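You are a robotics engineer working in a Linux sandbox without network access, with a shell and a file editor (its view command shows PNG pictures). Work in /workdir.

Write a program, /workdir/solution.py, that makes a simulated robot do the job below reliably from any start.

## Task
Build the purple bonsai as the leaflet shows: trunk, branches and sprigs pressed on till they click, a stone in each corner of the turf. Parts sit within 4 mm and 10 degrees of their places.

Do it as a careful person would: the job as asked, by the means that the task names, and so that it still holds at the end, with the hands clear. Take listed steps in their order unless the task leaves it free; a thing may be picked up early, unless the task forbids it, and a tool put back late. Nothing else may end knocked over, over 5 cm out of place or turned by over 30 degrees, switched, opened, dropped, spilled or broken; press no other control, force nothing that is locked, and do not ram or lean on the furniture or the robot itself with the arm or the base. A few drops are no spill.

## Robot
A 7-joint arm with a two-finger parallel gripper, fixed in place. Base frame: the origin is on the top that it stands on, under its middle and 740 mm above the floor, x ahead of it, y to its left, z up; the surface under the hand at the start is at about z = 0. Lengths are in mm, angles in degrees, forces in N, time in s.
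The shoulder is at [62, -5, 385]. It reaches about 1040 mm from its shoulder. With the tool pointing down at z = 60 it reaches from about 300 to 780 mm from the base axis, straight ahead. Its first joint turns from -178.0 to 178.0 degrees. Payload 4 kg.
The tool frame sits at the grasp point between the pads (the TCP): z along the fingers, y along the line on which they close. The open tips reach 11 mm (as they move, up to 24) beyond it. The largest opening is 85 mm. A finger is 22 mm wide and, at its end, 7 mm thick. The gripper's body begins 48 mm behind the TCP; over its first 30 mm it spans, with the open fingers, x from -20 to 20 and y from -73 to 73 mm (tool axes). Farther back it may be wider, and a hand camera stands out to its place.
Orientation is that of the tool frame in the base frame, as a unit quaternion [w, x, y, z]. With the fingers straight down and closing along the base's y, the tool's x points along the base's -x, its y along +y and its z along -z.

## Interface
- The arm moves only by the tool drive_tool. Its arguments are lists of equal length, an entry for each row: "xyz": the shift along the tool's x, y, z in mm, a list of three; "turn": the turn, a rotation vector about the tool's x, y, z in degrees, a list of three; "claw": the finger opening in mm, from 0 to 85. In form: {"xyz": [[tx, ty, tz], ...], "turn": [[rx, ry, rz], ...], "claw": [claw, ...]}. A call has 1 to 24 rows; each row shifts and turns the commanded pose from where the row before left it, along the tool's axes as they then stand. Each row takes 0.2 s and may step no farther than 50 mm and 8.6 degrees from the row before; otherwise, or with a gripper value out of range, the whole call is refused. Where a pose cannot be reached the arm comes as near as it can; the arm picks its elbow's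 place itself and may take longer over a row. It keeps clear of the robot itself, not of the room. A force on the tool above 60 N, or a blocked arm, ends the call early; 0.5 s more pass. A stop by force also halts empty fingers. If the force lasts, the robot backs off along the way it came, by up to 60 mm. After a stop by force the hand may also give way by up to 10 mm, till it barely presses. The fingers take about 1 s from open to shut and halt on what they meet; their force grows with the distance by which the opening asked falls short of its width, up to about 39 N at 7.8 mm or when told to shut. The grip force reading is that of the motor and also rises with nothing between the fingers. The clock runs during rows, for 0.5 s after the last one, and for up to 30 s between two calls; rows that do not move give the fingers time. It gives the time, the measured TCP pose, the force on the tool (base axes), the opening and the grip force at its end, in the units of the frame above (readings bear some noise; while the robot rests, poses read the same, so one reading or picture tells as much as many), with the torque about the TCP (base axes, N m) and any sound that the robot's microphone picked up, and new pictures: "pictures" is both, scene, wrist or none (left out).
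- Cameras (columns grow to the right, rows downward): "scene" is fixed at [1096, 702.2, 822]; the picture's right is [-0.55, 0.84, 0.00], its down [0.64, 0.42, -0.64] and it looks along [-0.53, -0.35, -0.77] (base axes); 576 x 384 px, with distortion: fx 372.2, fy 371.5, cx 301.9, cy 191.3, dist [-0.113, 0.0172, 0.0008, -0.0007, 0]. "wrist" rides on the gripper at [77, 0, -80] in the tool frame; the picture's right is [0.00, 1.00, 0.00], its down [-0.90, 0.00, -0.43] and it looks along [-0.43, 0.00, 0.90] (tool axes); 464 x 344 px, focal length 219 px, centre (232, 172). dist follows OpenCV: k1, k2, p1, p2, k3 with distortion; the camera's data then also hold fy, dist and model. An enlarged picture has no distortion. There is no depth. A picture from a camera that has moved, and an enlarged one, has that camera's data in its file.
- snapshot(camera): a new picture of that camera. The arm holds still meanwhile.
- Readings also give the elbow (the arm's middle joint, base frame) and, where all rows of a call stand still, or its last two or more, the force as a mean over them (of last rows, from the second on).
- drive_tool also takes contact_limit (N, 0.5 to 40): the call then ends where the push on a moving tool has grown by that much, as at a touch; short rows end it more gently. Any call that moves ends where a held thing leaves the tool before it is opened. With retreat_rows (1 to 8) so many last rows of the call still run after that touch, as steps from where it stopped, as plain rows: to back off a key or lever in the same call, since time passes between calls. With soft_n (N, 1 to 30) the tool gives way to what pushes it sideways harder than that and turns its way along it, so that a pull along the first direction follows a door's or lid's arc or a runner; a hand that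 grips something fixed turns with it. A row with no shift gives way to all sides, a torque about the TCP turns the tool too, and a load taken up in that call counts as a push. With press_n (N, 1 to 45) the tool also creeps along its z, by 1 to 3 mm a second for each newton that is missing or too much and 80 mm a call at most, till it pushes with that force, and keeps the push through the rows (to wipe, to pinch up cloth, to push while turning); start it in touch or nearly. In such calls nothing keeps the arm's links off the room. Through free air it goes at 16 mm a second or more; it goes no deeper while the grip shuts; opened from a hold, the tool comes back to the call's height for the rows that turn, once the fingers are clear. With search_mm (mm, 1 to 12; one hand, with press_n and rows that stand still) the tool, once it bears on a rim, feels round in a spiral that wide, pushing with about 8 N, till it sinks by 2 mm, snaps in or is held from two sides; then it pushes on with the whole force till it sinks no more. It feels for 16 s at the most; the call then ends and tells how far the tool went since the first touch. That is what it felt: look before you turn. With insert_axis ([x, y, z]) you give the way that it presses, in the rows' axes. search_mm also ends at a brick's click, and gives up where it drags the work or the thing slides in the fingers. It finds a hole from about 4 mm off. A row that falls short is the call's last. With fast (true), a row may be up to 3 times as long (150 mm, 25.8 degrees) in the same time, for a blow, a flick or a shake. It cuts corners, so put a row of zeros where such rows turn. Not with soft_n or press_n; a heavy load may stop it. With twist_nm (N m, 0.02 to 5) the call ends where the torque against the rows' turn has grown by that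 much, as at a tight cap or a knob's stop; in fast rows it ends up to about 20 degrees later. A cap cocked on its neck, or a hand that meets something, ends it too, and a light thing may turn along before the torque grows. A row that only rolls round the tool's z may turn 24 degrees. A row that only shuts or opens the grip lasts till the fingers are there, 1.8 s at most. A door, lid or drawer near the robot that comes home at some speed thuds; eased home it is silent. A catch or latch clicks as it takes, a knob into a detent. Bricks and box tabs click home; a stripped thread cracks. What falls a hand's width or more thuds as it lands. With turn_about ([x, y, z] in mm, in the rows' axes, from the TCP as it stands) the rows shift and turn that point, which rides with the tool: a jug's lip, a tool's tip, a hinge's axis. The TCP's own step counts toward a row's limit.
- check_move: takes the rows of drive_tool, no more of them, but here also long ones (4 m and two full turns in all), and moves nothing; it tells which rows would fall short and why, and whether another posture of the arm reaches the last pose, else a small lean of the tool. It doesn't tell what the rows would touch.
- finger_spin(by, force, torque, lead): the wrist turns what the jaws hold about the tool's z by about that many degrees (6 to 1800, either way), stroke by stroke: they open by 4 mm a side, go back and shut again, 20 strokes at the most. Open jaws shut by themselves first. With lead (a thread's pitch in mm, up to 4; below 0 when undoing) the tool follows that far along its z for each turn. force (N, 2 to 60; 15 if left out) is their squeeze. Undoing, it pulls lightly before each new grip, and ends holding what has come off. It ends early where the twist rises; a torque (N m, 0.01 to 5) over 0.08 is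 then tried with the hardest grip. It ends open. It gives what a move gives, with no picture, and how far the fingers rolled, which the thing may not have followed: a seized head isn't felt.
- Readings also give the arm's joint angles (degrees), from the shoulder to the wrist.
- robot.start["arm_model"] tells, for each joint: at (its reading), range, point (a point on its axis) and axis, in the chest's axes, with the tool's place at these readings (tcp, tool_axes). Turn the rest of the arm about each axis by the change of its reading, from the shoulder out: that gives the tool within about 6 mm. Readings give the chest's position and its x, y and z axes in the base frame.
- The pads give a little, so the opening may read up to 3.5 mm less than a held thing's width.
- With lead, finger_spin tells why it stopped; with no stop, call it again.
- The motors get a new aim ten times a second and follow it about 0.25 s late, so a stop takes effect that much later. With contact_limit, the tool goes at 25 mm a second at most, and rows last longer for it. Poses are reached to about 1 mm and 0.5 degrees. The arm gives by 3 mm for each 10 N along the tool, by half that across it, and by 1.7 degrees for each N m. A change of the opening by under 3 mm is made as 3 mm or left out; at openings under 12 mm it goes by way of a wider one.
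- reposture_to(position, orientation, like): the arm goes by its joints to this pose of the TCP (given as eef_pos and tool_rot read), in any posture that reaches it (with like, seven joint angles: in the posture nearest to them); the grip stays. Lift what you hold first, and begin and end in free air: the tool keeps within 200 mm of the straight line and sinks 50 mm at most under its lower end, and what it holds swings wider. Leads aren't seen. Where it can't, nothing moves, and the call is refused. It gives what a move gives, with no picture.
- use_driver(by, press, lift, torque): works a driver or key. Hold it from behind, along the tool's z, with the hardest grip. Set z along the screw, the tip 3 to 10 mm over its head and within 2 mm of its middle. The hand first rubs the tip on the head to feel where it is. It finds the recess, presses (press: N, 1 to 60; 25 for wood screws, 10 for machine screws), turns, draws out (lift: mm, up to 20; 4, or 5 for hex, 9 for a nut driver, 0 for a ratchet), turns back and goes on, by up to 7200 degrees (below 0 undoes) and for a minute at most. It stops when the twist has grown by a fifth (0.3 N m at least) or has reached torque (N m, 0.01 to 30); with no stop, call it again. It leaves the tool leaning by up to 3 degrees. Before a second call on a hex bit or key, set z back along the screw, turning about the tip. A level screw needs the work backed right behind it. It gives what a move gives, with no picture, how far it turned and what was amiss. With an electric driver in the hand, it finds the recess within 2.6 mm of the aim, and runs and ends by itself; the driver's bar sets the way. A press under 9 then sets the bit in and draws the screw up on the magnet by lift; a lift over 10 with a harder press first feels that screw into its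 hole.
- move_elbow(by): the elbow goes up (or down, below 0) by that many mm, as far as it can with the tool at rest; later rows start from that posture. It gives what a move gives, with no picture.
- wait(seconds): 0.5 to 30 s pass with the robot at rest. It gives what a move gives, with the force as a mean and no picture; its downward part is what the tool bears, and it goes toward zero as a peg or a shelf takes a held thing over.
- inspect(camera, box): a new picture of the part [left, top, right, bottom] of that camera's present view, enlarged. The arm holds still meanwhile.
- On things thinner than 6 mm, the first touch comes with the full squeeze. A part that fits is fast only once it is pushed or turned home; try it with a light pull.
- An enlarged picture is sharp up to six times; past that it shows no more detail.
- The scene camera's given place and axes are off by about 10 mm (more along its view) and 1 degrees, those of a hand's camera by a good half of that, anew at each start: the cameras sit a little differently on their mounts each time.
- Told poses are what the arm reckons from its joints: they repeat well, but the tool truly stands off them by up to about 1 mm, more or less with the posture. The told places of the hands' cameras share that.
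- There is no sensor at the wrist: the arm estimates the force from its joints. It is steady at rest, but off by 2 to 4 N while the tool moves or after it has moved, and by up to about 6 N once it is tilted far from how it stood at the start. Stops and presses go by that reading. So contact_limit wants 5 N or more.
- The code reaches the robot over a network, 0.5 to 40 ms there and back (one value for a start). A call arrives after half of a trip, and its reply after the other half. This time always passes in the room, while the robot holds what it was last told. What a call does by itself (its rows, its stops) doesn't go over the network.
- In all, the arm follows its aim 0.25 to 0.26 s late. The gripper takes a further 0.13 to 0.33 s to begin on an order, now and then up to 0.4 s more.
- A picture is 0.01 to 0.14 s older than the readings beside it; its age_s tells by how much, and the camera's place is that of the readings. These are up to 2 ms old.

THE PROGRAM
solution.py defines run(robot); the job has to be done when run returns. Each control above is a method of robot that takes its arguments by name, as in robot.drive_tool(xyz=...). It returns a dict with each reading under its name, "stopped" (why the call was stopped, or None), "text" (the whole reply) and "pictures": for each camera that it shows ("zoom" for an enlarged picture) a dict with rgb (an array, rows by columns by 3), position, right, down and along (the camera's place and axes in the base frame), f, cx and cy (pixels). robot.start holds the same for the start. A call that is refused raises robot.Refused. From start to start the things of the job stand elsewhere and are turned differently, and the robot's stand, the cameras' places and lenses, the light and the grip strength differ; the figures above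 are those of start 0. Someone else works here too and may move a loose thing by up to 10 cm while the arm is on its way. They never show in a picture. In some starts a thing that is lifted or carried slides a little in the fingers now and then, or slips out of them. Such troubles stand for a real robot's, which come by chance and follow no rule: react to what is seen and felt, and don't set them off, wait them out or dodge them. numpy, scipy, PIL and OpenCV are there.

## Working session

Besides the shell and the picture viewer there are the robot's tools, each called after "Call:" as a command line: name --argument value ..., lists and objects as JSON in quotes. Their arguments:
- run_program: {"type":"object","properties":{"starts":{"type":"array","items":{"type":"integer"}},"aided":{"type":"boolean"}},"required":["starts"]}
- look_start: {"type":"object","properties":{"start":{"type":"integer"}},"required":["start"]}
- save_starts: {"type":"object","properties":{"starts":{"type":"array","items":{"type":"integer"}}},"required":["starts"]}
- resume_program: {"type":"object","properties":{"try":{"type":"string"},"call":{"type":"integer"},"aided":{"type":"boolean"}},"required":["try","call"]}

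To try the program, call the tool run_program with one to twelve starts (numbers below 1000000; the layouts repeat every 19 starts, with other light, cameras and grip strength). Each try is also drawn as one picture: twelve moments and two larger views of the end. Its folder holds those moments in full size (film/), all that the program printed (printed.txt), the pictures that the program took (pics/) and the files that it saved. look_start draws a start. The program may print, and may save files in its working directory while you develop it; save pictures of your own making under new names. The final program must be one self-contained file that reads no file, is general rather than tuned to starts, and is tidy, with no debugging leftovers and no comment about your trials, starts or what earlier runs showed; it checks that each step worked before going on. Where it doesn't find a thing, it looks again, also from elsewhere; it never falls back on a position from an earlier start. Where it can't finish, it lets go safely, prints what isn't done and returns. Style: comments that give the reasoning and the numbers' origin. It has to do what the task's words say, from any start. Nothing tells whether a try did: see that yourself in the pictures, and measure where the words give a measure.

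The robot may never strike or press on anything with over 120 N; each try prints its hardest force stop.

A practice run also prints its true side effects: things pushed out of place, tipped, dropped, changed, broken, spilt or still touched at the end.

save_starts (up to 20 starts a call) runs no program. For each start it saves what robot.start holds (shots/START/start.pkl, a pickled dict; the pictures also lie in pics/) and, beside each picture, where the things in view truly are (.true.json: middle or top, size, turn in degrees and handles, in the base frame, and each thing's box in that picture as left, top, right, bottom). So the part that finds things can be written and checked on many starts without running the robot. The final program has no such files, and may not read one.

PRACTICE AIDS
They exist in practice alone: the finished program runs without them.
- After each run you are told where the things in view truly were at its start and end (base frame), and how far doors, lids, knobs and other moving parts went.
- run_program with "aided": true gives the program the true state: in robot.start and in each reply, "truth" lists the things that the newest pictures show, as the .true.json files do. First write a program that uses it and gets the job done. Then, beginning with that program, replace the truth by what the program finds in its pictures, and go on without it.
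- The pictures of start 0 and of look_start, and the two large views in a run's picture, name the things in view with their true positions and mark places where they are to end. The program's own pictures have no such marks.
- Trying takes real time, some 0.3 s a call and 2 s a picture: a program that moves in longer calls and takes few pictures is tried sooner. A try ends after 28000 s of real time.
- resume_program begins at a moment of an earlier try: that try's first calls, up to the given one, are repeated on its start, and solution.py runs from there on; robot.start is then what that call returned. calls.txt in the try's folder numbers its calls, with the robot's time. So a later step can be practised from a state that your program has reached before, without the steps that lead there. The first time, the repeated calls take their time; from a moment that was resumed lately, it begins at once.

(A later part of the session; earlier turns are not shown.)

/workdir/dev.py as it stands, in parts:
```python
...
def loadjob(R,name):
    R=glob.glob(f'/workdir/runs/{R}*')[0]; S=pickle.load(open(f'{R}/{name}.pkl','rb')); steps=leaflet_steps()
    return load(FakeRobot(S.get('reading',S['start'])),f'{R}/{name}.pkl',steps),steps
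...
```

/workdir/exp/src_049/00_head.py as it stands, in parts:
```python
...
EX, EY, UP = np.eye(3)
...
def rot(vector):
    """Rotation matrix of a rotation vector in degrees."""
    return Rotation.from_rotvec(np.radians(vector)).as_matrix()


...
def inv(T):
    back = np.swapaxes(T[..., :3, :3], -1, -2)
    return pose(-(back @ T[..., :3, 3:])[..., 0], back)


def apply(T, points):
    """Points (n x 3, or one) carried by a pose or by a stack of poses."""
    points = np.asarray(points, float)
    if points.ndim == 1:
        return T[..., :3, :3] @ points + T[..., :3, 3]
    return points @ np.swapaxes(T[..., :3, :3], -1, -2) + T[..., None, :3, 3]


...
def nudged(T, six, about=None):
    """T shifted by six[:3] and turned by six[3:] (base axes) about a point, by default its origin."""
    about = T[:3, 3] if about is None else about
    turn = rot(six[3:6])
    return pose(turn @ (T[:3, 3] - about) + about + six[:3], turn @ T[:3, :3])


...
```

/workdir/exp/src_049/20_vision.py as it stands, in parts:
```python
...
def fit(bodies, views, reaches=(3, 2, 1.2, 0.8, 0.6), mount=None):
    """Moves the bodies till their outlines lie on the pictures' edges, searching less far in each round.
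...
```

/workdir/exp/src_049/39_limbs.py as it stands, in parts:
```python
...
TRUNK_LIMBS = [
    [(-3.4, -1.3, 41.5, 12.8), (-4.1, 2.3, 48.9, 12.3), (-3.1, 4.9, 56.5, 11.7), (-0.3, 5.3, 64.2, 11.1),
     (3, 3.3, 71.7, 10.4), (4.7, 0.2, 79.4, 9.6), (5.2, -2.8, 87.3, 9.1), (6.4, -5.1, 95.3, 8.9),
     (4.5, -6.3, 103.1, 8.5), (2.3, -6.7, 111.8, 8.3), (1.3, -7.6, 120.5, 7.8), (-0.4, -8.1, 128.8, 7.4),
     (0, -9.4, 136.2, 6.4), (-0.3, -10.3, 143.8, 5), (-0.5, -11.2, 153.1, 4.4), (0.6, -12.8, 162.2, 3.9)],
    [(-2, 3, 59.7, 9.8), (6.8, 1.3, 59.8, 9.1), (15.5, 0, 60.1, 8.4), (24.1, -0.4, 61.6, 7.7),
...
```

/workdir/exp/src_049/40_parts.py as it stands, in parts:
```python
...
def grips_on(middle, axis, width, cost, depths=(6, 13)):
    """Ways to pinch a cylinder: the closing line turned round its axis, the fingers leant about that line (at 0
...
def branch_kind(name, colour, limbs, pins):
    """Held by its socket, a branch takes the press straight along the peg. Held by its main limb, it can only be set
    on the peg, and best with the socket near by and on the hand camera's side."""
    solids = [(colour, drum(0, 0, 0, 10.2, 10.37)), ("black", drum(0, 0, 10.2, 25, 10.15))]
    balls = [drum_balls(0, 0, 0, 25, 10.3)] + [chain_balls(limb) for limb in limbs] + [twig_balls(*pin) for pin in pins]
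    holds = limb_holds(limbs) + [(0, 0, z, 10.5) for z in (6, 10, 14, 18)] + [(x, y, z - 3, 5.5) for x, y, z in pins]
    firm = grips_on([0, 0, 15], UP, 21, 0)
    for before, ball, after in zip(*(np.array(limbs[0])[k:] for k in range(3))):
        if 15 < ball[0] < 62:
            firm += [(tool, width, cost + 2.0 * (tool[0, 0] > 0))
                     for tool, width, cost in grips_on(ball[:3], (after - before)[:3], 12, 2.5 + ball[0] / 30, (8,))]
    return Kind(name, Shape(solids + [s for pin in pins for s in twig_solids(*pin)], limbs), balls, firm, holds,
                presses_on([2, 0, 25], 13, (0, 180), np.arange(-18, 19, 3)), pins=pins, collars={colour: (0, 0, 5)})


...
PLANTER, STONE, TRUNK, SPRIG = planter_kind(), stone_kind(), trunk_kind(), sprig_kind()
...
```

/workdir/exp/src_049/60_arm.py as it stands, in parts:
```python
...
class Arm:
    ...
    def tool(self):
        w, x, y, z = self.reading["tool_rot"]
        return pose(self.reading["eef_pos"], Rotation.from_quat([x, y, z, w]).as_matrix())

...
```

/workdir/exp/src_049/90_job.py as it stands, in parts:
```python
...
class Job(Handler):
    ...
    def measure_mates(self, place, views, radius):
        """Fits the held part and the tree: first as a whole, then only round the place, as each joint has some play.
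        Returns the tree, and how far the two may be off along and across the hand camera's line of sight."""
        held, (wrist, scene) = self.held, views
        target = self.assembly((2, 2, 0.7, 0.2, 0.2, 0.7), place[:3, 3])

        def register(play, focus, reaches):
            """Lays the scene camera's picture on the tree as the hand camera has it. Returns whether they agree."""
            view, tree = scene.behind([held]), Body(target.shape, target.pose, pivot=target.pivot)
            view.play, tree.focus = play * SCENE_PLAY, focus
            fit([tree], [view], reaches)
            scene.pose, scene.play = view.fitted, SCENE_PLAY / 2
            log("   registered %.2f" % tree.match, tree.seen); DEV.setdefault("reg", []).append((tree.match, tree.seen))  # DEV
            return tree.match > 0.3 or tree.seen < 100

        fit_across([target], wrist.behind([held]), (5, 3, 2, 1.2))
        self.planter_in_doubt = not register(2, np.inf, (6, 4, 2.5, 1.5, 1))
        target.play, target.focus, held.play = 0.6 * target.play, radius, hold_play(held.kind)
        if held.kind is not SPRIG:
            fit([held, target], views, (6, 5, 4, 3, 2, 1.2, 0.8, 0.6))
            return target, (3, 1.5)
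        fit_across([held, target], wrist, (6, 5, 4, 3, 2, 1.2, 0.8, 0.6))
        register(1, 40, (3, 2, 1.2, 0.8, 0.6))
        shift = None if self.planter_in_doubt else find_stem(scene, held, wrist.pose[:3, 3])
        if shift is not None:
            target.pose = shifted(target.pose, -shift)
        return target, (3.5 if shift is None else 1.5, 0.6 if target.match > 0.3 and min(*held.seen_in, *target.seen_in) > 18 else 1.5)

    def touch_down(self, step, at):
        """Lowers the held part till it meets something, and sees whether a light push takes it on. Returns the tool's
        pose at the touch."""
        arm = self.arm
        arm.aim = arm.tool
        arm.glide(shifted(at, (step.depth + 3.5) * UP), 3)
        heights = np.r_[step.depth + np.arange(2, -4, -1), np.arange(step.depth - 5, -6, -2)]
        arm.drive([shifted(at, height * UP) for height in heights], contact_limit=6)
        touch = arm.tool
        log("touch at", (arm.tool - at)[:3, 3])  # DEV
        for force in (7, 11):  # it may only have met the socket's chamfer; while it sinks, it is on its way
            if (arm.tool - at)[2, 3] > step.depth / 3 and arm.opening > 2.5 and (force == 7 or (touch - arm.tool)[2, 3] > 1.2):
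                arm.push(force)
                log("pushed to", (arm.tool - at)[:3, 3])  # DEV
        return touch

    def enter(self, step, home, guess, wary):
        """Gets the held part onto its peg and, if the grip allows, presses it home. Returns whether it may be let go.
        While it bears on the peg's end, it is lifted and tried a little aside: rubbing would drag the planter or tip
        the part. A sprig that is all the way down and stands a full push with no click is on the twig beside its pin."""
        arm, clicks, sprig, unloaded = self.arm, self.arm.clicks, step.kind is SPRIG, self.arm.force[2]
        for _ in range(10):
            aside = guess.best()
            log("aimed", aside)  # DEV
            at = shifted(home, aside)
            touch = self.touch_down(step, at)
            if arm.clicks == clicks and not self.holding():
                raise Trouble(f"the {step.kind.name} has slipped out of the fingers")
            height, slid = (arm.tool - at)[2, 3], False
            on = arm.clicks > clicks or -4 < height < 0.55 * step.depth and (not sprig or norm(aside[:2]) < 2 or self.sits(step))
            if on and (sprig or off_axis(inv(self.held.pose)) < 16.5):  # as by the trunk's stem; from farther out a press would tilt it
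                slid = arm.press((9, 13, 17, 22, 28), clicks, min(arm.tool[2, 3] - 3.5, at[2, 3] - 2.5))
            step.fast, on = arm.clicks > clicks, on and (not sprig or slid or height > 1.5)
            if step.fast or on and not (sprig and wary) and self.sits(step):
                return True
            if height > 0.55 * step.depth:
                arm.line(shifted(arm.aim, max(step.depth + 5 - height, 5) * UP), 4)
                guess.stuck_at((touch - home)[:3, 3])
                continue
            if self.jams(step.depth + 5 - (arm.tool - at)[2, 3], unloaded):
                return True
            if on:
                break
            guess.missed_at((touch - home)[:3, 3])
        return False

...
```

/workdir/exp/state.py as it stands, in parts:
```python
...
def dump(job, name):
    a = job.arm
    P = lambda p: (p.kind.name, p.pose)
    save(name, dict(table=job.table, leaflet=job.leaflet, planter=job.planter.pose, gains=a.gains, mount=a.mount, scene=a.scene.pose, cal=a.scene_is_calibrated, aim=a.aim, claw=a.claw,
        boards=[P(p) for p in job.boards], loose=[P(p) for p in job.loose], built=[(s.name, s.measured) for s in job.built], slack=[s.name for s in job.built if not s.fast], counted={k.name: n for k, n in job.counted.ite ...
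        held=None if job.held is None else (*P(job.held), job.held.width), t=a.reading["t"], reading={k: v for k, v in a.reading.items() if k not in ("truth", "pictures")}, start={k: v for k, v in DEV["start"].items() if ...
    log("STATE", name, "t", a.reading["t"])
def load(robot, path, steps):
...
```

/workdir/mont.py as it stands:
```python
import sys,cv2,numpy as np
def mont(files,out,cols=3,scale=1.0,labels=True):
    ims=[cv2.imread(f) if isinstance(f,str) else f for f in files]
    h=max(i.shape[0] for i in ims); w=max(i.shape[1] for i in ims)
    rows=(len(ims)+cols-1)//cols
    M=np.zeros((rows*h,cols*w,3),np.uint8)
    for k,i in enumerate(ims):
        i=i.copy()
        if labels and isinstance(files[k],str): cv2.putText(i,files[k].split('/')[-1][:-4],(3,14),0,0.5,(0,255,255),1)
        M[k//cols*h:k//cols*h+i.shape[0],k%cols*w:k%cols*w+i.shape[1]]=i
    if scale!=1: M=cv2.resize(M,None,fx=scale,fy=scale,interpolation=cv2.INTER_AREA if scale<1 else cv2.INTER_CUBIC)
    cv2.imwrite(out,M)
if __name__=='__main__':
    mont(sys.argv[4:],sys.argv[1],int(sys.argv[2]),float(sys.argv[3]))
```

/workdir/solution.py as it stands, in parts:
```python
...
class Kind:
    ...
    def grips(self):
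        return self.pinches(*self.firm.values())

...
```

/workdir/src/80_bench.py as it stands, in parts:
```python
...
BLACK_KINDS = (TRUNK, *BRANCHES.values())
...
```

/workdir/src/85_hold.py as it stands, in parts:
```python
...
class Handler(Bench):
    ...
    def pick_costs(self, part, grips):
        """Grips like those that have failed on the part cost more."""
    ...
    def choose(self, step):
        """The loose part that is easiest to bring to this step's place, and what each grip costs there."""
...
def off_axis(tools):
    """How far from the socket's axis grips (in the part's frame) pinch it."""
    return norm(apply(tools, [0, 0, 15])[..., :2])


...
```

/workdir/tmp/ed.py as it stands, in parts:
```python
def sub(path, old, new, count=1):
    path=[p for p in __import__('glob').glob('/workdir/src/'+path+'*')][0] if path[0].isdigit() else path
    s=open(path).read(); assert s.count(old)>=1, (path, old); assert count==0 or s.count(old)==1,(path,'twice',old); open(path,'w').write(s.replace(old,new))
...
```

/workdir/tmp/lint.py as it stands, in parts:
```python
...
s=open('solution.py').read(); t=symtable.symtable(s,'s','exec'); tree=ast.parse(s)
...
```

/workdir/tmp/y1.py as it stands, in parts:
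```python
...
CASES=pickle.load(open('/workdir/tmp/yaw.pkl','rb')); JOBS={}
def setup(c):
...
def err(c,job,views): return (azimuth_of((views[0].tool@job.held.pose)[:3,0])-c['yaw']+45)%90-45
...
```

```bash
cd /workdir && sed -n 1,22p src/39_limbs.py | cut -c1-200; cat > tmp/y5.py <<'E'
import sys,time; sys.path[:0]=['/workdir','/workdir/tmp']
from y1 import *
for turn in map(float,sys.argv[1:]):
    R=rot(turn*UP); limbs=[np.column_stack([np.array(l)[:,:3]@R.T,np.array(l)[:,3]]) for l in TRUNK_LIMBS]
    TRUNK.shape.limbs=limbs; E=[]
    for c in CASES:
        if c['name']!='trunk': continue
        job,step,L,views=setup(c); job.measure_mates(L['place'],views,60); E.append((err(c,job,views),job.held.match))
    E=np.array(E); print(turn,'median %.2f'%np.median(E[:,0]),'match %.3f'%E[:,1].mean(),flush=True)
E
(python tmp/y5.py 0 1 & python tmp/y5.py -1 2; wait)
```

```text
# ---------------------------------------------------------------- the parts
# All sizes were measured on the parts, by fitting these shapes to enlarged pictures from several sides; the places
# on the planter are those of the leaflet's view from above. A part's origin is the mouth of its socket, z is up.

# The limbs of the black parts, as chains of balls (x, y, z, radius).
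TRUNK_LIMBS = [
    [(-3.4, -1.3, 41.5, 12.8), (-4.1, 2.3, 48.9, 12.3), (-3.1, 4.9, 56.5, 11.7), (-0.3, 5.3, 64.2, 11.1),
     (3, 3.3, 71.7, 10.4), (4.7, 0.2, 79.4, 9.6), (5.2, -2.8, 87.3, 9.1), (6.4, -5.1, 95.3, 8.9),
     (4.5, -6.3, 103.1, 8.5), (2.3, -6.7, 111.8, 8.3), (1.3, -7.6, 120.5, 7.8), (-0.4, -8.1, 128.8, 7.4),
     (0, -9.4, 136.2, 6.4), (-0.3, -10.3, 143.8, 5), (-0.5, -11.2, 153.1, 4.4), (0.6, -12.8, 162.2, 3.9)],
    [(-2, 3, 59.7, 9.8), (6.8, 1.3, 59.8, 9.1), (15.5, 0, 60.1, 8.4), (24.1, -0.4, 61.6, 7.7),
     (32.7, -0.3, 63.8, 6.7), (40.9, 1.1, 67.3, 4.7), (48.7, 2.7, 71.5, 2.4)],
    [(0.1, 11, 63.1, 10.5), (2.1, 15.4, 69.1, 9.2), (2.5, 20.2, 75.1, 8.2), (0.8, 26, 80.2, 7.5),
     (-1.4, 32.7, 83.7, 7.1), (-2.3, 39, 88, 6.6), (-2.4, 45.3, 92.8, 6.1)],
    [(-5.5, -4.5, 41.4, 12.2), (-13.7, -2.5, 41.7, 10.7), (-21.8, -0.4, 41.9, 9.2), (-30.6, 0.8, 44.4, 7.5),
     (-38.6, 1.9, 48.7, 5.6)]]
LONG_LIMBS = [
    [(-5.4, -1.1, 21.3, 5.3), (1.6, -0.4, 26, 5.9), (9.1, -0.8, 30.5, 6.4), (17.7, -0.8, 33.8, 6.4),
     (26.6, 0, 35, 6.3), (34.7, -0.1, 36.3, 6.3), (43.3, -0.6, 35.1, 5.7), (51.9, -1.5, 33.4, 5.4),
     (59.7, -1.2, 30.9, 5.8), (68.2, -1.5, 28.9, 5.7), (77.8, -2.6, 28, 5.6), (87.4, -0.7, 27.3, 5.1),
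     (95.2, -0.6, 29.8, 4.7), (101.2, 1.2, 34.3, 4.4)],
    [(41.3, 3.7, 34.3, 2.9), (45, 10.5, 35.7, 4), (49.9, 16.7, 37.7, 5), (53, 23.6, 40, 4.4),
-1.0 median 0.78 match 0.497
0.0 median 0.40 match 0.514
2.0 median -0.24 match 0.513
1.0 median 0.05 match 0.518
```

```bash
cd /workdir && head -3 runs/060_start154/calls.txt | cut -c1-250; grep -n "press_n" runs/060_start154/calls.txt | head -40 | cut -c1-40,100-260 | awk '{print substr($0,1,150)}' | head -30; grep -n -i "snap\b\|snap[^s]" runs/060_start154/calls.txt | head -5 | cut -c1-200
```

```text
1 1.4 s drive_tool
2 3.6 s reposture_to
3 4.7 s wait
```

```bash
cd /workdir && cp -r src exp/src_059 && cat > tmp/y6.py <<'E'
import sys,glob,os; sys.path[:0]=['/workdir','/workdir/tmp']
from dev import *
import dev; dev.log=lambda *a:None
out=[]
runs=[os.path.basename(r) for r in sorted(glob.glob('/workdir/runs/03[3-9]_*')) if os.path.exists(r+'/done6.pkl')][int(sys.argv[1])::2]
for R in runs:
    for k in (4,5,6):
        try:
            job,steps=loadjob(R,'done%d'%k); step=steps[k+1]
            part,seat=job.choose(step); cost,_=job.pick_costs(part,step.kind.grips)
        except Exception as e: print(R,k,repr(e)); continue
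        g=step.kind.grips; d=cost+seat; sock=off_axis(g['tool'])<16.5; away=g['tool'][:,0,0]<0
        out.append((R,step.name,[float(np.min(d[m],initial=np.inf)) for m in (sock&~away,sock&away,~sock)]))
pickle.dump(out,open('/workdir/tmp/y6_%s.pkl'%sys.argv[1],'wb'))
E
(python tmp/y6.py 0 & python tmp/y6.py 1; wait); python - <<'E'
import pickle,numpy as np
o=sum((pickle.load(open('/workdir/tmp/y6_%d.pkl'%k,'rb')) for k in (0,1)),[])
a=np.array([x[2] for x in o]); print(len(a))
for c in (0,2,4,6,10):
    d=a+[0,c,0]; print(c,np.bincount(d.argmin(1)[d.min(1)<=9],minlength=3),(d.min(1)>9).sum())
for x in o:
    if x[2][1]<min(x[2][0],x[2][2])-2: print(x[0],x[1],np.round(x[2],1))
E
```

```text
035_start51 4 FileNotFoundError(2, 'No such file or directory')
68
0 [0 5 4] 59
2 [3 2 4] 59
4 [3 2 4] 59
6 [3 2 4] 59
10 [3 0 4] 61
037_start73 forked branch [inf 1.6 inf]
033_start54 forked branch [inf 1.9 inf]
```

```bash
cd /workdir && sed -i 's/d=cost+seat;/d=seat;/' tmp/y6.py && (python tmp/y6.py 0 & python tmp/y6.py 1; wait); python - <<'E'
import pickle,numpy as np
o=sum((pickle.load(open('/workdir/tmp/y6_%d.pkl'%k,'rb')) for k in (0,1)),[])
a=np.array([x[2] for x in o]); print(len(a))
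for c in (0,2,4,6,10):
    d=a+[0,c,0]; print(c,np.bincount(d.argmin(1),minlength=3))
for x in o:
    if x[2][0]>3: print(x[0],x[1],np.round(x[2],1))
E
grep -n -A40 "^def rate_grips" src/50_plan.py
```

```text
035_start51 4 FileNotFoundError(2, 'No such file or directory')
68
0 [40 28  0]
2 [68  0  0]
4 [68  0  0]
6 [68  0  0]
10 [68  0  0]
109:def rate_grips(kin, obstacles, tools, widths, spare, near, least=1.2, way=UP, upward=False):
110-    """The cost of taking or leaving a thing with the hand at each of these poses, and the postures there."""
111-    clear = np.full(len(tools), 8.0)
112-    for width in np.unique(widths):
113-        for back, up, opening in ([(0, 0, width)] + [(share, 0, width + spare) for share in (0, 0.3, 0.65, 1)]
114-                                  + [(0, u, width) for u in (15, LIFT)]):
115-            rows = np.nonzero((widths == width) & (clear > least))[0]
116-            moved = shifted(way_back(tools[rows], upward, back), up * way)
117-            over_table = apply(moved, hand_corners(opening))[..., 2].min(1, initial=99) > least
118-            clear[rows[~over_table]] = least
119-            if over_table.any():
120-                rows = rows[over_table]
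121-                astray = 0.04 * norm((moved[over_table] - tools[rows])[:, :3, 3])  # the farther from the part, the less is known
122-                clear[rows] = np.minimum(clear[rows], obstacles.hand_gap(moved[over_table], opening, 8) - astray)
123-    cost, q = np.full(len(tools), np.inf), np.zeros((len(tools), 7))
124-    rows = clear > least
125-    if rows.any():
126-        at = tools[rows]
127-        cost[rows], q[rows] = best_postures(kin, obstacles, [at, way_back(at, upward), shifted(at, LIFT * way)], near)
128-    return cost + 4 * short_of(clear, 7) ** 2, q
129-
130-
131-def loose_grips(kin, obstacles, part, count=1500):
132-    """Random pinches on a part's holds, among those that the arm can reach and that keep the hand off the table.
133-    Near the end of its reach few will do, and only fingers that point away from the shoulder."""
134-    way = part.middle - kin.shoulder
135-    far = np.clip((norm(way) - 800) / 200, 0, 1)
136-    random, kind, many = np.random.default_rng(part.failures), part.kind, int((20 + 50 * far) * count)
137-    holds = kind.holds[random.integers(len(kind.holds), size=many)]
138-    widths = 2 * holds[:, 3]
139-    fingers = heading(azimuth_of(way) + random.uniform(-1, 1, many) * (180 - 135 * far),
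140-                      -np.degrees(np.arcsin(random.uniform(0.15, 1, many))))
141-    axes = frame_zy(fingers, np.cross(UP, fingers) + 1e-6) @ axis_turns(UP, random.normal(0, 25, many) + random.choice((0, 180), many))
142-    upright = fingers[:, 2] < -0.9
143-    axes[upright] = axes[upright] @ axis_turns(UP, random.uniform(0, 360, upright.sum()))
144-    depth = random.uniform(3.5, 10, many)  # of the pad past the hold's middle
145-    offsets = np.column_stack([random.uniform(-5, 5, many), 0 * depth, depth - tip_depth(widths)])
146-    tools = pose(apply(part.pose, holds[:, :3]), axes) @ pose(offsets)
147-    rows = np.nonzero((kin.slack(kin.postures(tools, (0, -40, 40))) > 3).any(1))[0][:4 * count]
148-    for width in np.unique(widths):
149-        some = rows[widths[rows] == width]
```

```bash
cd /workdir && cat tmp/ed.py && cat > tmp/e1.py <<'E'
from ed import *
import re,numpy as np,textwrap
# turn the trunk's limbs by one degree
p='/workdir/src/39_limbs.py'; s=open(p).read()
a,b=s.index('TRUNK_LIMBS = ['),s.index('LONG_LIMBS = [')
c,sn=np.cos(np.radians(1)),np.sin(np.radians(1))
def f(v): 
    t='%.1f'%v; t=t[:-2] if t.endswith('.0') else t
    return '0' if t=='-0' else t
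def turn(m):
    x,y,z,r=map(float,m.group(1).split(',')); return '(%s, %s, %s, %s)'%(f(c*x-sn*y),f(sn*x+c*y),f(z),f(r))
open(p,'w').write(s[:a]+re.sub(r'\(([-\d., ]+)\)',turn,s[a:b])+s[b:])
sub('40','''    """Held by its socket, a branch takes the press straight along the peg. Held by its main limb, it can only be set
    on the peg, and best with the socket near by and on the hand camera's side."""''',
'''    """Held by its socket, a branch takes the press straight along the peg; its turn is seen three times as finely if
    its twigs are on the hand camera's side. Held by its main limb, it can only be set on the peg, and best with the
    socket near by and on that side."""''')
sub('40','''    firm = grips_on([0, 0, 15], UP, 21, 0)
''','''    firm = [(tool, width, cost + 4.0 * (tool[0, 0] < 0)) for tool, width, cost in grips_on([0, 0, 15], UP, 21, 0)]
''')
sub('90','''            fit([held, target], views, (6, 5, 4, 3, 2, 1.2, 0.8, 0.6))
            return target, (3, 1.5)
''','''            fit([held, target], views, (6, 5, 4, 3, 2, 1.2, 0.8, 0.6))
            if held.kind in BLACK_KINDS and held.match < 0.5 and not self.held_centrally():
                self.refit(target, views)
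            return target, (3, 1.5)
''')
sub('90','''    def touch_down(self, step, at):''','''    def held_centrally(self):
        """Whether the fingers are as near to the socket's axis as on the trunk's stem."""
        return off_axis(inv(self.held.pose)) < 16.5

    def refit(self, target, views):
        """Held farther out, a part swings a little on the way, and its fit may come to rest on the wrong edges.
        More fits start a few degrees off, and one that is clearly better counts."""
        held, start, least = self.held, self.held.pose, self.held.match + 0.05
        for six in np.random.default_rng(0).normal(size=(14, 6)) * [1, 0.5, 1, 3, 3, 3]:
            part, tree = copy(held), copy(target)
            part.pose = nudged(start, six, apply(start, held.pivot))
            fit([part, tree], views, (6, 4, 3, 2, 1.2, 0.8, 0.6))
            if part.match > least:
                least, held.pose, target.pose = part.match, part.pose, tree.pose

    def touch_down(self, step, at):''')
sub('90','''            if on and (sprig or off_axis(inv(self.held.pose)) < 16.5):  # as by the trunk's stem; from farther out a press would tilt it
''','''            if on and (sprig or self.held_centrally()):  # from farther out a press would tilt it
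''')
E
cd tmp && python e1.py && cd .. && diff exp/src_059/39_limbs.py src/39_limbs.py | tail -12 && python tmp/y1.py
```

```text
def sub(path, old, new, count=1):
    path=[p for p in __import__('glob').glob('/workdir/src/'+path+'*')][0] if path[0].isdigit() else path
    s=open(path).read(); assert s.count(old)>=1, (path, old); assert count==0 or s.count(old)==1,(path,'twice',old); open(path,'w').write(s.replace(old,new))
def between(path, first, last, new):
    path=[p for p in __import__('glob').glob('/workdir/src/'+path+'*')][0] if path[0].isdigit() else path
    s=open(path).read(); a=s.index(first); b=s.index(last,a) if last else len(s); open(path,'w').write(s[:a]+new+s[b:])
<      (-38.6, 1.9, 48.7, 5.6)]]
---
>     [(-3.4, -1.4, 41.5, 12.8), (-4.1, 2.2, 48.9, 12.3), (-3.2, 4.8, 56.5, 11.7), (-0.4, 5.3, 64.2, 11.1),
>      (2.9, 3.4, 71.7, 10.4), (4.7, 0.3, 79.4, 9.6), (5.2, -2.7, 87.3, 9.1), (6.5, -5, 95.3, 8.9),
>      (4.6, -6.2, 103.1, 8.5), (2.4, -6.7, 111.8, 8.3), (1.4, -7.6, 120.5, 7.8), (-0.3, -8.1, 128.8, 7.4),
>      (0.2, -9.4, 136.2, 6.4), (-0.1, -10.3, 143.8, 5), (-0.3, -11.2, 153.1, 4.4), (0.8, -12.8, 162.2, 3.9)],
>     [(-2.1, 3, 59.7, 9.8), (6.8, 1.4, 59.8, 9.1), (15.5, 0.3, 60.1, 8.4), (24.1, 0, 61.6, 7.7),
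>      (32.7, 0.3, 63.8, 6.7), (40.9, 1.8, 67.3, 4.7), (48.6, 3.5, 71.5, 2.4)],
>     [(-0.1, 11, 63.1, 10.5), (1.8, 15.4, 69.1, 9.2), (2.1, 20.2, 75.1, 8.2), (0.3, 26, 80.2, 7.5),
>      (-2, 32.7, 83.7, 7.1), (-3, 39, 88, 6.6), (-3.2, 45.3, 92.8, 6.1)],
>     [(-5.4, -4.6, 41.4, 12.2), (-13.7, -2.7, 41.7, 10.7), (-21.8, -0.8, 41.9, 9.2), (-30.6, 0.3, 44.4, 7.5),
>      (-38.6, 1.2, 48.7, 5.6)]]
030_start2 forked branch 116 2.8 -> 1.8 [68 27] 0.62 tool z [-0.  -0.2 -1. ]
031_start33 trunk 68 3.1 -> 1.6 [157  61] 0.42 tool z [ 0.2  0.7 -0.7]
032_start29 short branch 106 -1.4 -> -1.8 [49  6] 0.50 tool z [ 0. -0. -1.]
032_start35 short branch 96 -2.1 -> -1.8 [128  67] 0.52 tool z [-0.4  0.8 -0.4]
033_start48 forked branch 110 2.1 -> 2.0 [69  6] 0.62 tool z [-0.  -0.2 -1. ]
034_start52 forked branch 115 0.7 -> 1.6 [70 31] 0.72 tool z [ 0.  -0.3 -1. ]
037_start67 forked branch 111 3.0 -> 2.8 [69 14] 0.75 tool z [-0.  -0.2 -1. ]
037_start70 short branch 130 -3.1 -> -3.8 [42  7] 0.63 tool z [ 0.  0. -1.]
[1.21 0.72]
```

```bash
cd /workdir && FINAL=1 ./build.sh && python tmp/lint.py; grep -n "DEV\|log(\|dump(" solution.py | head; awk 'length>138' solution.py | wc -l; python - <<'E'
import sys; sys.path.insert(0,'/workdir')
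import solution as s, importlib.util
sp=importlib.util.spec_from_file_location('o','/workdir/exp/final_059.py'); o=importlib.util.module_from_spec(sp); sp.loader.exec_module(o)
print(len(s.TRUNK.grips['cost']),len(o.TRUNK.grips['cost']),len(s.TRUNK.rests),len(o.TRUNK.rests))
E
cp solution.py exp/final_061.py; sed -n 330,420p src/85_hold.py; sed -n 1,40p solution.py
```

```text
2845 solution.py
undefined set()
unused {'run'}
unused methods/attrs set()
unknown attrs {'FAR', 'HOMES'}
0
1681 1675 3 3

    def work_free(self):
        """Begins the open hand's rise from a sprig. A finger that is wedged against the next crown would lift the
        whole tree from 12 N on, so it is rocked till it comes loose. The force reading wanders by 4 N."""
        arm, unloaded = self.arm, self.arm.force[2]
        for rise in (8, 3, 3, 3, 3):
            arm.line(shifted(arm.aim, rise * UP), 4)
            if arm.force[2] > unloaded - 6:
                return
            log("WEDGED")  # DEV
            arm.drive([arm.aim @ pose(axes=rot(tilt * EY)) for tilt in (4, 4, -4, -4, 4, 4, 0, 0)])

    def let_go(self, upward=False):
        """Opens, backs off and shuts again, to feel whether the part has stayed behind."""
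        arm, held = self.arm, self.held
        arm.grip(max(arm.opening, held.width - 3 * (held.kind is not SPRIG)) + EASE)
        clear = way_back(arm.aim, upward)
        if upward:
            self.work_free()
        arm.line(clear, 10)
        arm.grip(0)
        if self.holding():
            held.width += 6
            raise Trouble(f"the {held.kind.name} has stayed in the fingers")
        self.held = None
        arm.grip(30)

    def bring_to_rest(self, rests, onward):
        """Carries the held part over one of these poses, or else over another in which it lies still. Failing that,
        it is to be set down as it hangs in the fingers. Returns the pose."""
        kind = self.held.kind
        hanging = kind.on_table(self.arm.tool[:3, :3] @ self.held.pose[:3, :3])
        for spots in (6, 35):
            (steady, risk), (askew, more) = (self.spread_out(kind, some, self.obstacles(), spots) for some in (kind.rests, hanging[None]))
            goals = np.array([*rests, *steady, *askew])
            with suppress(NoWay):
                return goals[self.bring(goals, np.r_[onward, 40 + risk, 46 + more])]
        raise Trouble(f"no room to lay the {kind.name} down")

    def lay_down(self, rests=(), onward=()):
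        arm, held = self.arm, self.held
        rest = self.bring_to_rest(rests, onward)
        at = rest @ inv(held.pose)
        for _ in range(3):  # the force reading jumps as the arm sets off, and may stop it in mid air
            if not arm.line(shifted(at, -2 * UP), 3, contact_limit=6) or (arm.tool - at)[2, 3] < 3 or not self.holding():
                break
        if not self.holding():
            raise Trouble(f"the {held.kind.name} has slipped out of the fingers")
        log("laid down at", (arm.tool - at)[:3, 3], rest[:3, 3], rest[:3, 2], "tilt %.0f" % angle_between(rest[:3, 2], UP))  # DEV
        part = Part(held.kind, arm.tool @ held.pose)
        part.failures = held.failures
        self.let_go()
        self.loose.append(part)

    def recover(self):
        """After a mishap: lays down what is still held, or looks for what has dropped."""
        if self.holding():
            self.arm.line(shifted(self.arm.tool, 25 * UP), 4, contact_limit=15)  # it may still be on a peg
            self.lay_down()
        elif self.held is not None:
            fallen, self.held = apply(self.arm.tool, self.held.middle), None
            self.stock_in_doubt = False  # the slip is what has stopped the arm
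            self.arm.grip(30)
            self.search(fallen * [1, 1, 0] + 25 * UP, 200)


def upside_down(kind, poses):
    return (kind in BRANCHES.values()) & (poses[..., 2, 2] < -0.3)


def off_axis(tools):
    """How far from the socket's axis grips (in the part's frame) pinch it."""
    return norm(apply(tools, [0, 0, 15])[..., :2])


def subset(grips, rows):
    return {key: column[rows] for key, column in grips.items()}


def some_best(cost, count):
    """Indices of finite costs: the best, and an even spread of the rest for variety."""
    order = np.argsort(cost)[:np.isfinite(cost).sum()]
    rest = order[count // 2:]
    return np.r_[order[:count // 2], rest[::max(2 * len(rest) // count, 1)]].astype(int)


"""Builds the purple bonsai in the leaflet's order: four stones, the trunk, three branches and ten sprigs.

Seeing: every thing has a simple solid model, whose outline is fitted to enlarged pictures from several sides. The
planter serves to calibrate both cameras first.
Moving: grips are chosen so that the hand has room both where a part lies and at its place; routes are planned round
all that has been found. A part that lies badly is laid down another way first.
Joining: a part is measured in the fingers and against its peg, felt onto it, and pressed till it clicks.
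Checking: each step is checked by sight, by the fingers' opening or by the click. What has slipped, dropped or been
moved is looked for again, and the step is repeated.
"""
from contextlib import suppress
from copy import copy
from functools import cached_property, lru_cache

import cv2
import numpy as np
from scipy.sparse.csgraph import dijkstra
from scipy.spatial import ConvexHull, cKDTree
from scipy.spatial.distance import cdist
from scipy.spatial.transform import Rotation

# ---------------------------------------------------------------- geometry
# Poses are 4 x 4 matrices, lengths mm, angles degrees unless said otherwise.

EX, EY, UP = np.eye(3)


def unit(v):
    v = np.asarray(v, float)
    return v / np.maximum(np.linalg.norm(v, axis=-1, keepdims=True), 1e-12)


def norm(v):
    return np.linalg.norm(v, axis=-1)


def rot(vector):
    """Rotation matrix of a rotation vector in degrees."""
    return Rotation.from_rotvec(np.radians(vector)).as_matrix()
```

Call:
run_program --starts '[201,202,203,204]'

```text
start 201: the program ran to its end; ended at 2034 s after 1281 calls; force stops 0; side effects: none; picture: runs/061_start201/film.png
truly, at the start (base frame, mm): tree planter middle [489.0, 189.0, 41.0], turned -126.0 degrees; marble stone middle [685.0, 443.0, 10.0], turned -83.0 degrees; marble stone middle [313.0, 252.0, 10.0], turned 64.0 degrees; marble stone middle [567.0, 389.0, 10.0], turned -75.0 degrees; marble stone middle [343.0, 467.0, 10.0], turned -126.0 degrees; wrapped trunk middle [909.0, 98.0, 34.0], turned -39.0 degrees; long branch middle [779.0, 247.0, 50.0], turned -177.0 degrees; short branch middle [821.0, 386.0, 33.0], turned -98.0 degrees; forked branch middle [715.0, 130.0, 33.0], turned -42.0 degrees; round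 sprig middle [-49.0, 246.0, 21.0], turned -159.0 degrees; round sprig middle [325.0, 329.0, 21.0], turned 5.0 degrees; round sprig middle [0.0, 395.0, 21.0], turned -178.0 degrees; round sprig middle [514.0, 461.0, 21.0], turned -77.0 degrees; round sprig middle [167.0, 268.0, 35.0], turned 82.0 degrees; round sprig middle [327.0, 134.0, 21.0], turned -5.0 degrees; round sprig middle [70.0, 423.0, 21.0], turned -33.0 degrees
truly, at the end (base frame, mm): tree planter middle [489.0, 189.0, 41.0], turned -126.0 degrees; marble stone middle [472.0, 110.0, 66.0], turned -127.0 degrees; marble stone middle [419.0, 149.0, 66.0], turned -127.0 degrees; marble stone middle [505.0, 267.0, 66.0], turned -124.0 degrees; marble stone middle [560.0, 228.0, 66.0], turned -123.0 degrees; wrapped trunk middle [508.0, 186.0, 153.0], turned -127.0 degrees; long branch middle [547.0, 267.0, 163.0], turned -126.0 degrees; short branch middle [446.0, 131.0, 182.0], turned -126.0 degrees; forked branch middle [557.0, 154.0, 203.0], turned -126.0 degrees; round sprig middle [419.0, 151.0, 231.0], turned -72.0 degrees; round sprig middle [578.0, 309.0, 201.0], turned 82.0 degrees; round sprig middle [577.0, 251.0, 219.0], turned 18.0 degrees; round sprig middle [570.0, 184.0, 255.0], turned 65.0 degrees; round sprig middle [588.0, 132.0, 240.0], turned 65.0 degrees; round sprig middle [472.0, 109.0, 237.0], turned 69.0 degrees; round sprig middle [525.0, 295.0, 213.0], turned 77.0 degrees
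The bonsai is built.

start 202: the program ran to its end; ended at 2275 s after 1361 calls; force stops 0; side effects: none; picture: runs/061_start202/film.png
truly, at the start (base frame, mm): tree planter middle [520.0, 240.0, 41.0], turned 180.0 degrees; marble stone middle [689.0, 337.0, 10.0], turned 62.0 degrees; marble stone middle [553.0, 89.0, 10.0], turned 77.0 degrees; marble stone middle [681.0, 257.0, 10.0], turned 145.0 degrees; marble stone middle [448.0, 367.0, 10.0], turned 157.0 degrees; wrapped trunk middle [1027.0, 174.0, 34.0], turned 2.0 degrees; long branch middle [887.0, 295.0, 50.0], turned 169.0 degrees; short branch middle [911.0, 443.0, 25.0], turned 29.0 degrees; forked branch middle [779.0, 98.0, 19.0], turned 168.0 degrees; round sprig middle [600.0, 358.0, 21.0], turned -117.0 degrees; round sprig middle [50.0, 331.0, 21.0], turned -59.0 degrees; round sprig middle [362.0, 408.0, 21.0], turned -51.0 degrees; round sprig middle [519.0, 471.0, 21.0], turned -61.0 degrees; round sprig middle [58.0, 414.0, 21.0], turned -105.0 degrees; round sprig middle [246.0, 312.0, 35.0], turned 110.0 degrees; round sprig middle [102.0, 483.0, 21.0], turned 114.0 degrees
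truly, at the end (base frame, mm): tree planter middle [520.0, 240.0, 41.0], turned -180.0 degrees; marble stone middle [592.0, 273.0, 66.0], turned 178.0 degrees; marble stone middle [594.0, 206.0, 66.0], turned -179.0 degrees; marble stone middle [446.0, 206.0, 66.0], turned 178.0 degrees; marble stone middle [447.0, 273.0, 66.0], turned 179.0 degrees; wrapped trunk middle [529.0, 223.0, 153.0], turned -180.0 degrees; long branch middle [618.0, 239.0, 163.0], turned 179.0 degrees; short branch middle [448.0, 240.0, 182.0], turned 180.0 degrees; forked branch middle [533.0, 164.0, 203.0], turned -180.0 degrees; round sprig middle [533.0, 126.0, 240.0], turned 112.0 degrees; round sprig middle [448.0, 274.0, 231.0], turned 4.0 degrees; round sprig middle [628.0, 273.0, 213.0], turned 27.0 degrees; round sprig middle [564.0, 172.0, 255.0], turned -167.0 degrees; round sprig middle [621.0, 205.0, 219.0], turned -160.0 degrees; round sprig middle [670.0, 238.0, 201.0], turned -168.0 degrees; round sprig middle [530.0, 252.0, 260.0], turned -127.0 degrees
The bonsai is built.

start 203: the program ran to its end; ended at 3583 s after 2208 calls; force stops 0; side effects: none; picture: runs/061_start203/film.png
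truly, at the start (base frame, mm): tree planter middle [566.0, 216.0, 41.0], turned -178.0 degrees; marble stone middle [553.0, 385.0, 10.0], turned -154.0 degrees; marble stone middle [472.0, 378.0, 10.0], turned -152.0 degrees; marble stone middle [247.0, 460.0, 10.0], turned -124.0 degrees; marble stone middle [351.0, 460.0, 10.0], turned -65.0 degrees; wrapped trunk middle [882.0, 128.0, 47.0], turned 83.0 degrees; long branch middle [847.0, 257.0, 50.0], turned 175.0 degrees; short branch middle [858.0, 390.0, 32.0], turned 69.0 degrees; forked branch middle [758.0, 138.0, 33.0], turned 169.0 degrees; round sprig middle [365.0, 371.0, 21.0], turned 51.0 degrees; round sprig middle [74.0, 417.0, 21.0], turned -174.0 degrees; round sprig middle [241.0, 384.0, 35.0], turned -175.0 degrees; round sprig middle [301.0, 359.0, 35.0], turned 88.0 degrees; round sprig middle [343.0, 124.0, 21.0], turned 111.0 degrees; round sprig middle [59.0, 316.0, 21.0], turned 42.0 degrees; round sprig middle [361.0, 243.0, 21.0], turned -133.0 degrees
truly, at the end (base frame, mm): tree planter middle [566.0, 216.0, 41.0], turned -178.0 degrees; marble stone middle [639.0, 253.0, 66.0], turned 179.0 degrees; marble stone middle [492.0, 248.0, 66.0], turned -178.0 degrees; marble stone middle [465.0, 349.0, 10.0], turned 119.0 degrees; marble stone middle [493.0, 180.0, 66.0], turned 178.0 degrees; wrapped trunk middle [575.0, 200.0, 153.0], turned 178.0 degrees; long branch middle [664.0, 214.0, 163.0], turned 178.0 degrees; short branch middle [495.0, 216.0, 182.0], turned -178.0 degrees; forked branch middle [580.0, 141.0, 203.0], turned -177.0 degrees; round sprig middle [667.0, 180.0, 219.0], turned 2.0 degrees; round sprig middle [450.0, 215.0, 218.0], turned 40.0 degrees;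 round sprig middle [716.0, 213.0, 201.0], turned 172.0 degrees; round sprig middle [582.0, 103.0, 240.0], turned -142.0 degrees; round sprig middle [577.0, 229.0, 260.0], turned 83.0 degrees; round sprig middle [494.0, 182.0, 237.0], turned 34.0 degrees; round sprig middle [610.0, 150.0, 255.0], turned -154.0 degrees
Not done: stone 2

start 204: the simulator could not run this start; take another
```

View /workdir/runs/061_start203/film.png

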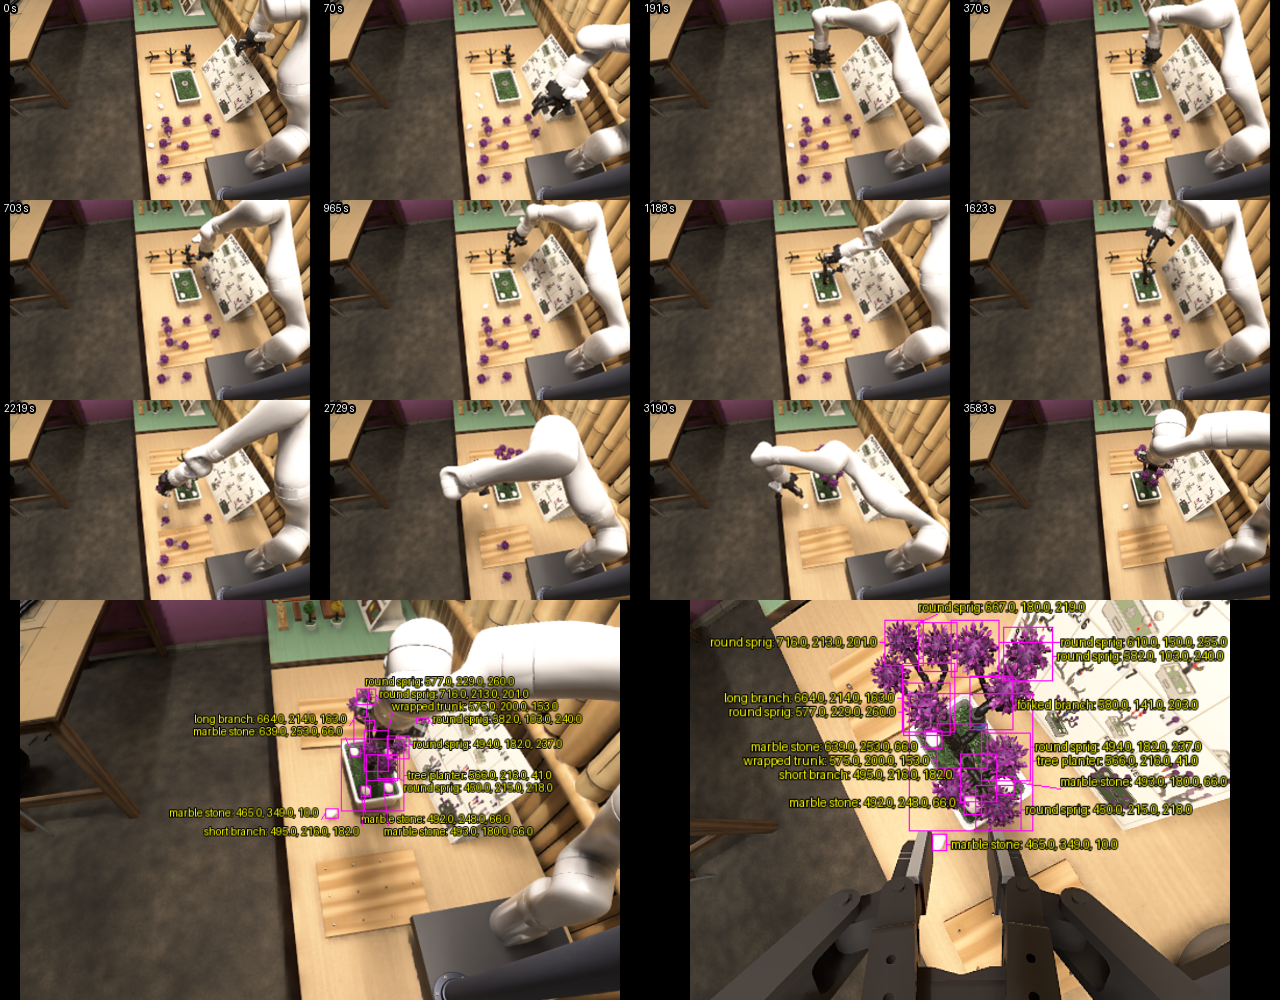

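```bash
cd /workdir && cat tmp/cs.py; cat tmp/cs2.py; ls runs/061_start203/pics | wc -l; ls runs/061_start203/pics | sed -n 1,12p; ls runs/061_start203/film; awk '{print $4}' runs/061_start203/calls.txt | sort | uniq -c
```

```text
import sys,glob,cv2,numpy as np,os
R=glob.glob('/workdir/runs/'+sys.argv[1]+'*')[0]
fs=sorted(glob.glob(R+'/pics/*.png'),key=lambda f:int(os.path.basename(f).split('_')[0]))
calls=[l.split() for l in open(R+'/calls.txt') if l[0].isdigit()]
pc=[c for c in calls if c[3] in('inspect','snapshot')]
fs=[f for f in fs if not os.path.basename(f).startswith('000')]
assert len(fs)==len(pc),(len(fs),len(pc))
a=sys.argv[2:]
if a[0]=='t': sel=[k for k,c in enumerate(pc) if float(a[1])<=float(c[1])<=float(a[2])][::int(a[3]) if len(a)>3 else 1]
else: sel=[k for k,c in enumerate(pc) if c[0] in a]
W=int(os.environ.get('W',310)); H=W*3//4; cols=1560//W
tiles=[]
for k in sel:
    im=cv2.resize(cv2.imread(fs[k]),(W,H),interpolation=cv2.INTER_AREA); cv2.putText(im,f'{pc[k][0]} {float(pc[k][1]):.0f}s',(3,15),0,0.5,(0,255,255),2); tiles.append(im)
cols=min(cols,len(tiles))
while len(tiles)%cols: tiles.append(np.zeros((H,W,3),np.uint8))
cv2.imwrite('/workdir/tmp/a.png',np.vstack([np.hstack(tiles[i:i+cols]) for i in range(0,len(tiles),cols)])); print(len(sel))
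import sys,glob,cv2,numpy as np,os,json
R=glob.glob('/workdir/runs/'+sys.argv[1]+'*')[0]
fs=sorted(glob.glob(R+'/pics/*.png'),key=lambda f:int(os.path.basename(f).split('_')[0]))
calls=[l.split() for l in open(R+'/calls.txt') if l[0].isdigit()]
pc=[c for c in calls if c[3] in('inspect','snapshot')]
fs=[f for f in fs if not os.path.basename(f).startswith('000')]
J=[json.load(open(f[:-3]+'json')) for f in fs]
sc=json.load(open(R+'/pics/000_scene.json'))
key=[k for k in sc if 'pos' in k][0]
sel=[k for k,c in enumerate(pc) if float(sys.argv[2])<=float(c[1])<=float(sys.argv[3]) and np.allclose(J[k][key],sc[key],atol=1)]
sel=sel[::int(sys.argv[4])]
W=int(os.environ.get('W',256)); H=W*2//3; cols=1560//W; tiles=[]
for k in sel:
    im=cv2.resize(cv2.imread(fs[k]),(W,H),interpolation=cv2.INTER_AREA); cv2.putText(im,f'{pc[k][0]} {float(pc[k][1]):.0f}s',(3,15),0,0.5,(0,255,255),2); tiles.append(im)
while len(tiles)%cols: tiles.append(np.zeros((H,W,3),np.uint8))
cv2.imwrite('/workdir/tmp/a.png',np.vstack([np.hstack(tiles[i:i+cols]) for i in range(0,len(tiles),cols)])); print(len(sel))
712
000_scene.json
000_scene.png
000_wrist.json
000_wrist.png
006_wrist.json
006_wrist.png
007_zoom.json
007_zoom.png
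015_zoom.json
015_zoom.png
020_zoom.json
020_zoom.png
00_0s.png
01_70s.png
02_191s.png
03_370s.png
04_703s.png
05_965s.png
06_1188s.png
07_1623s.png
08_2219s.png
09_2729s.png
10_3190s.png
11_3583s.png
    643 drive_tool
    353 inspect
    799 reposture_to
      1 snapshot
    412 wait
```

```bash
cd /workdir && W=220 python tmp/cs.py 061_start203 t 130 620
```

```text
63
```

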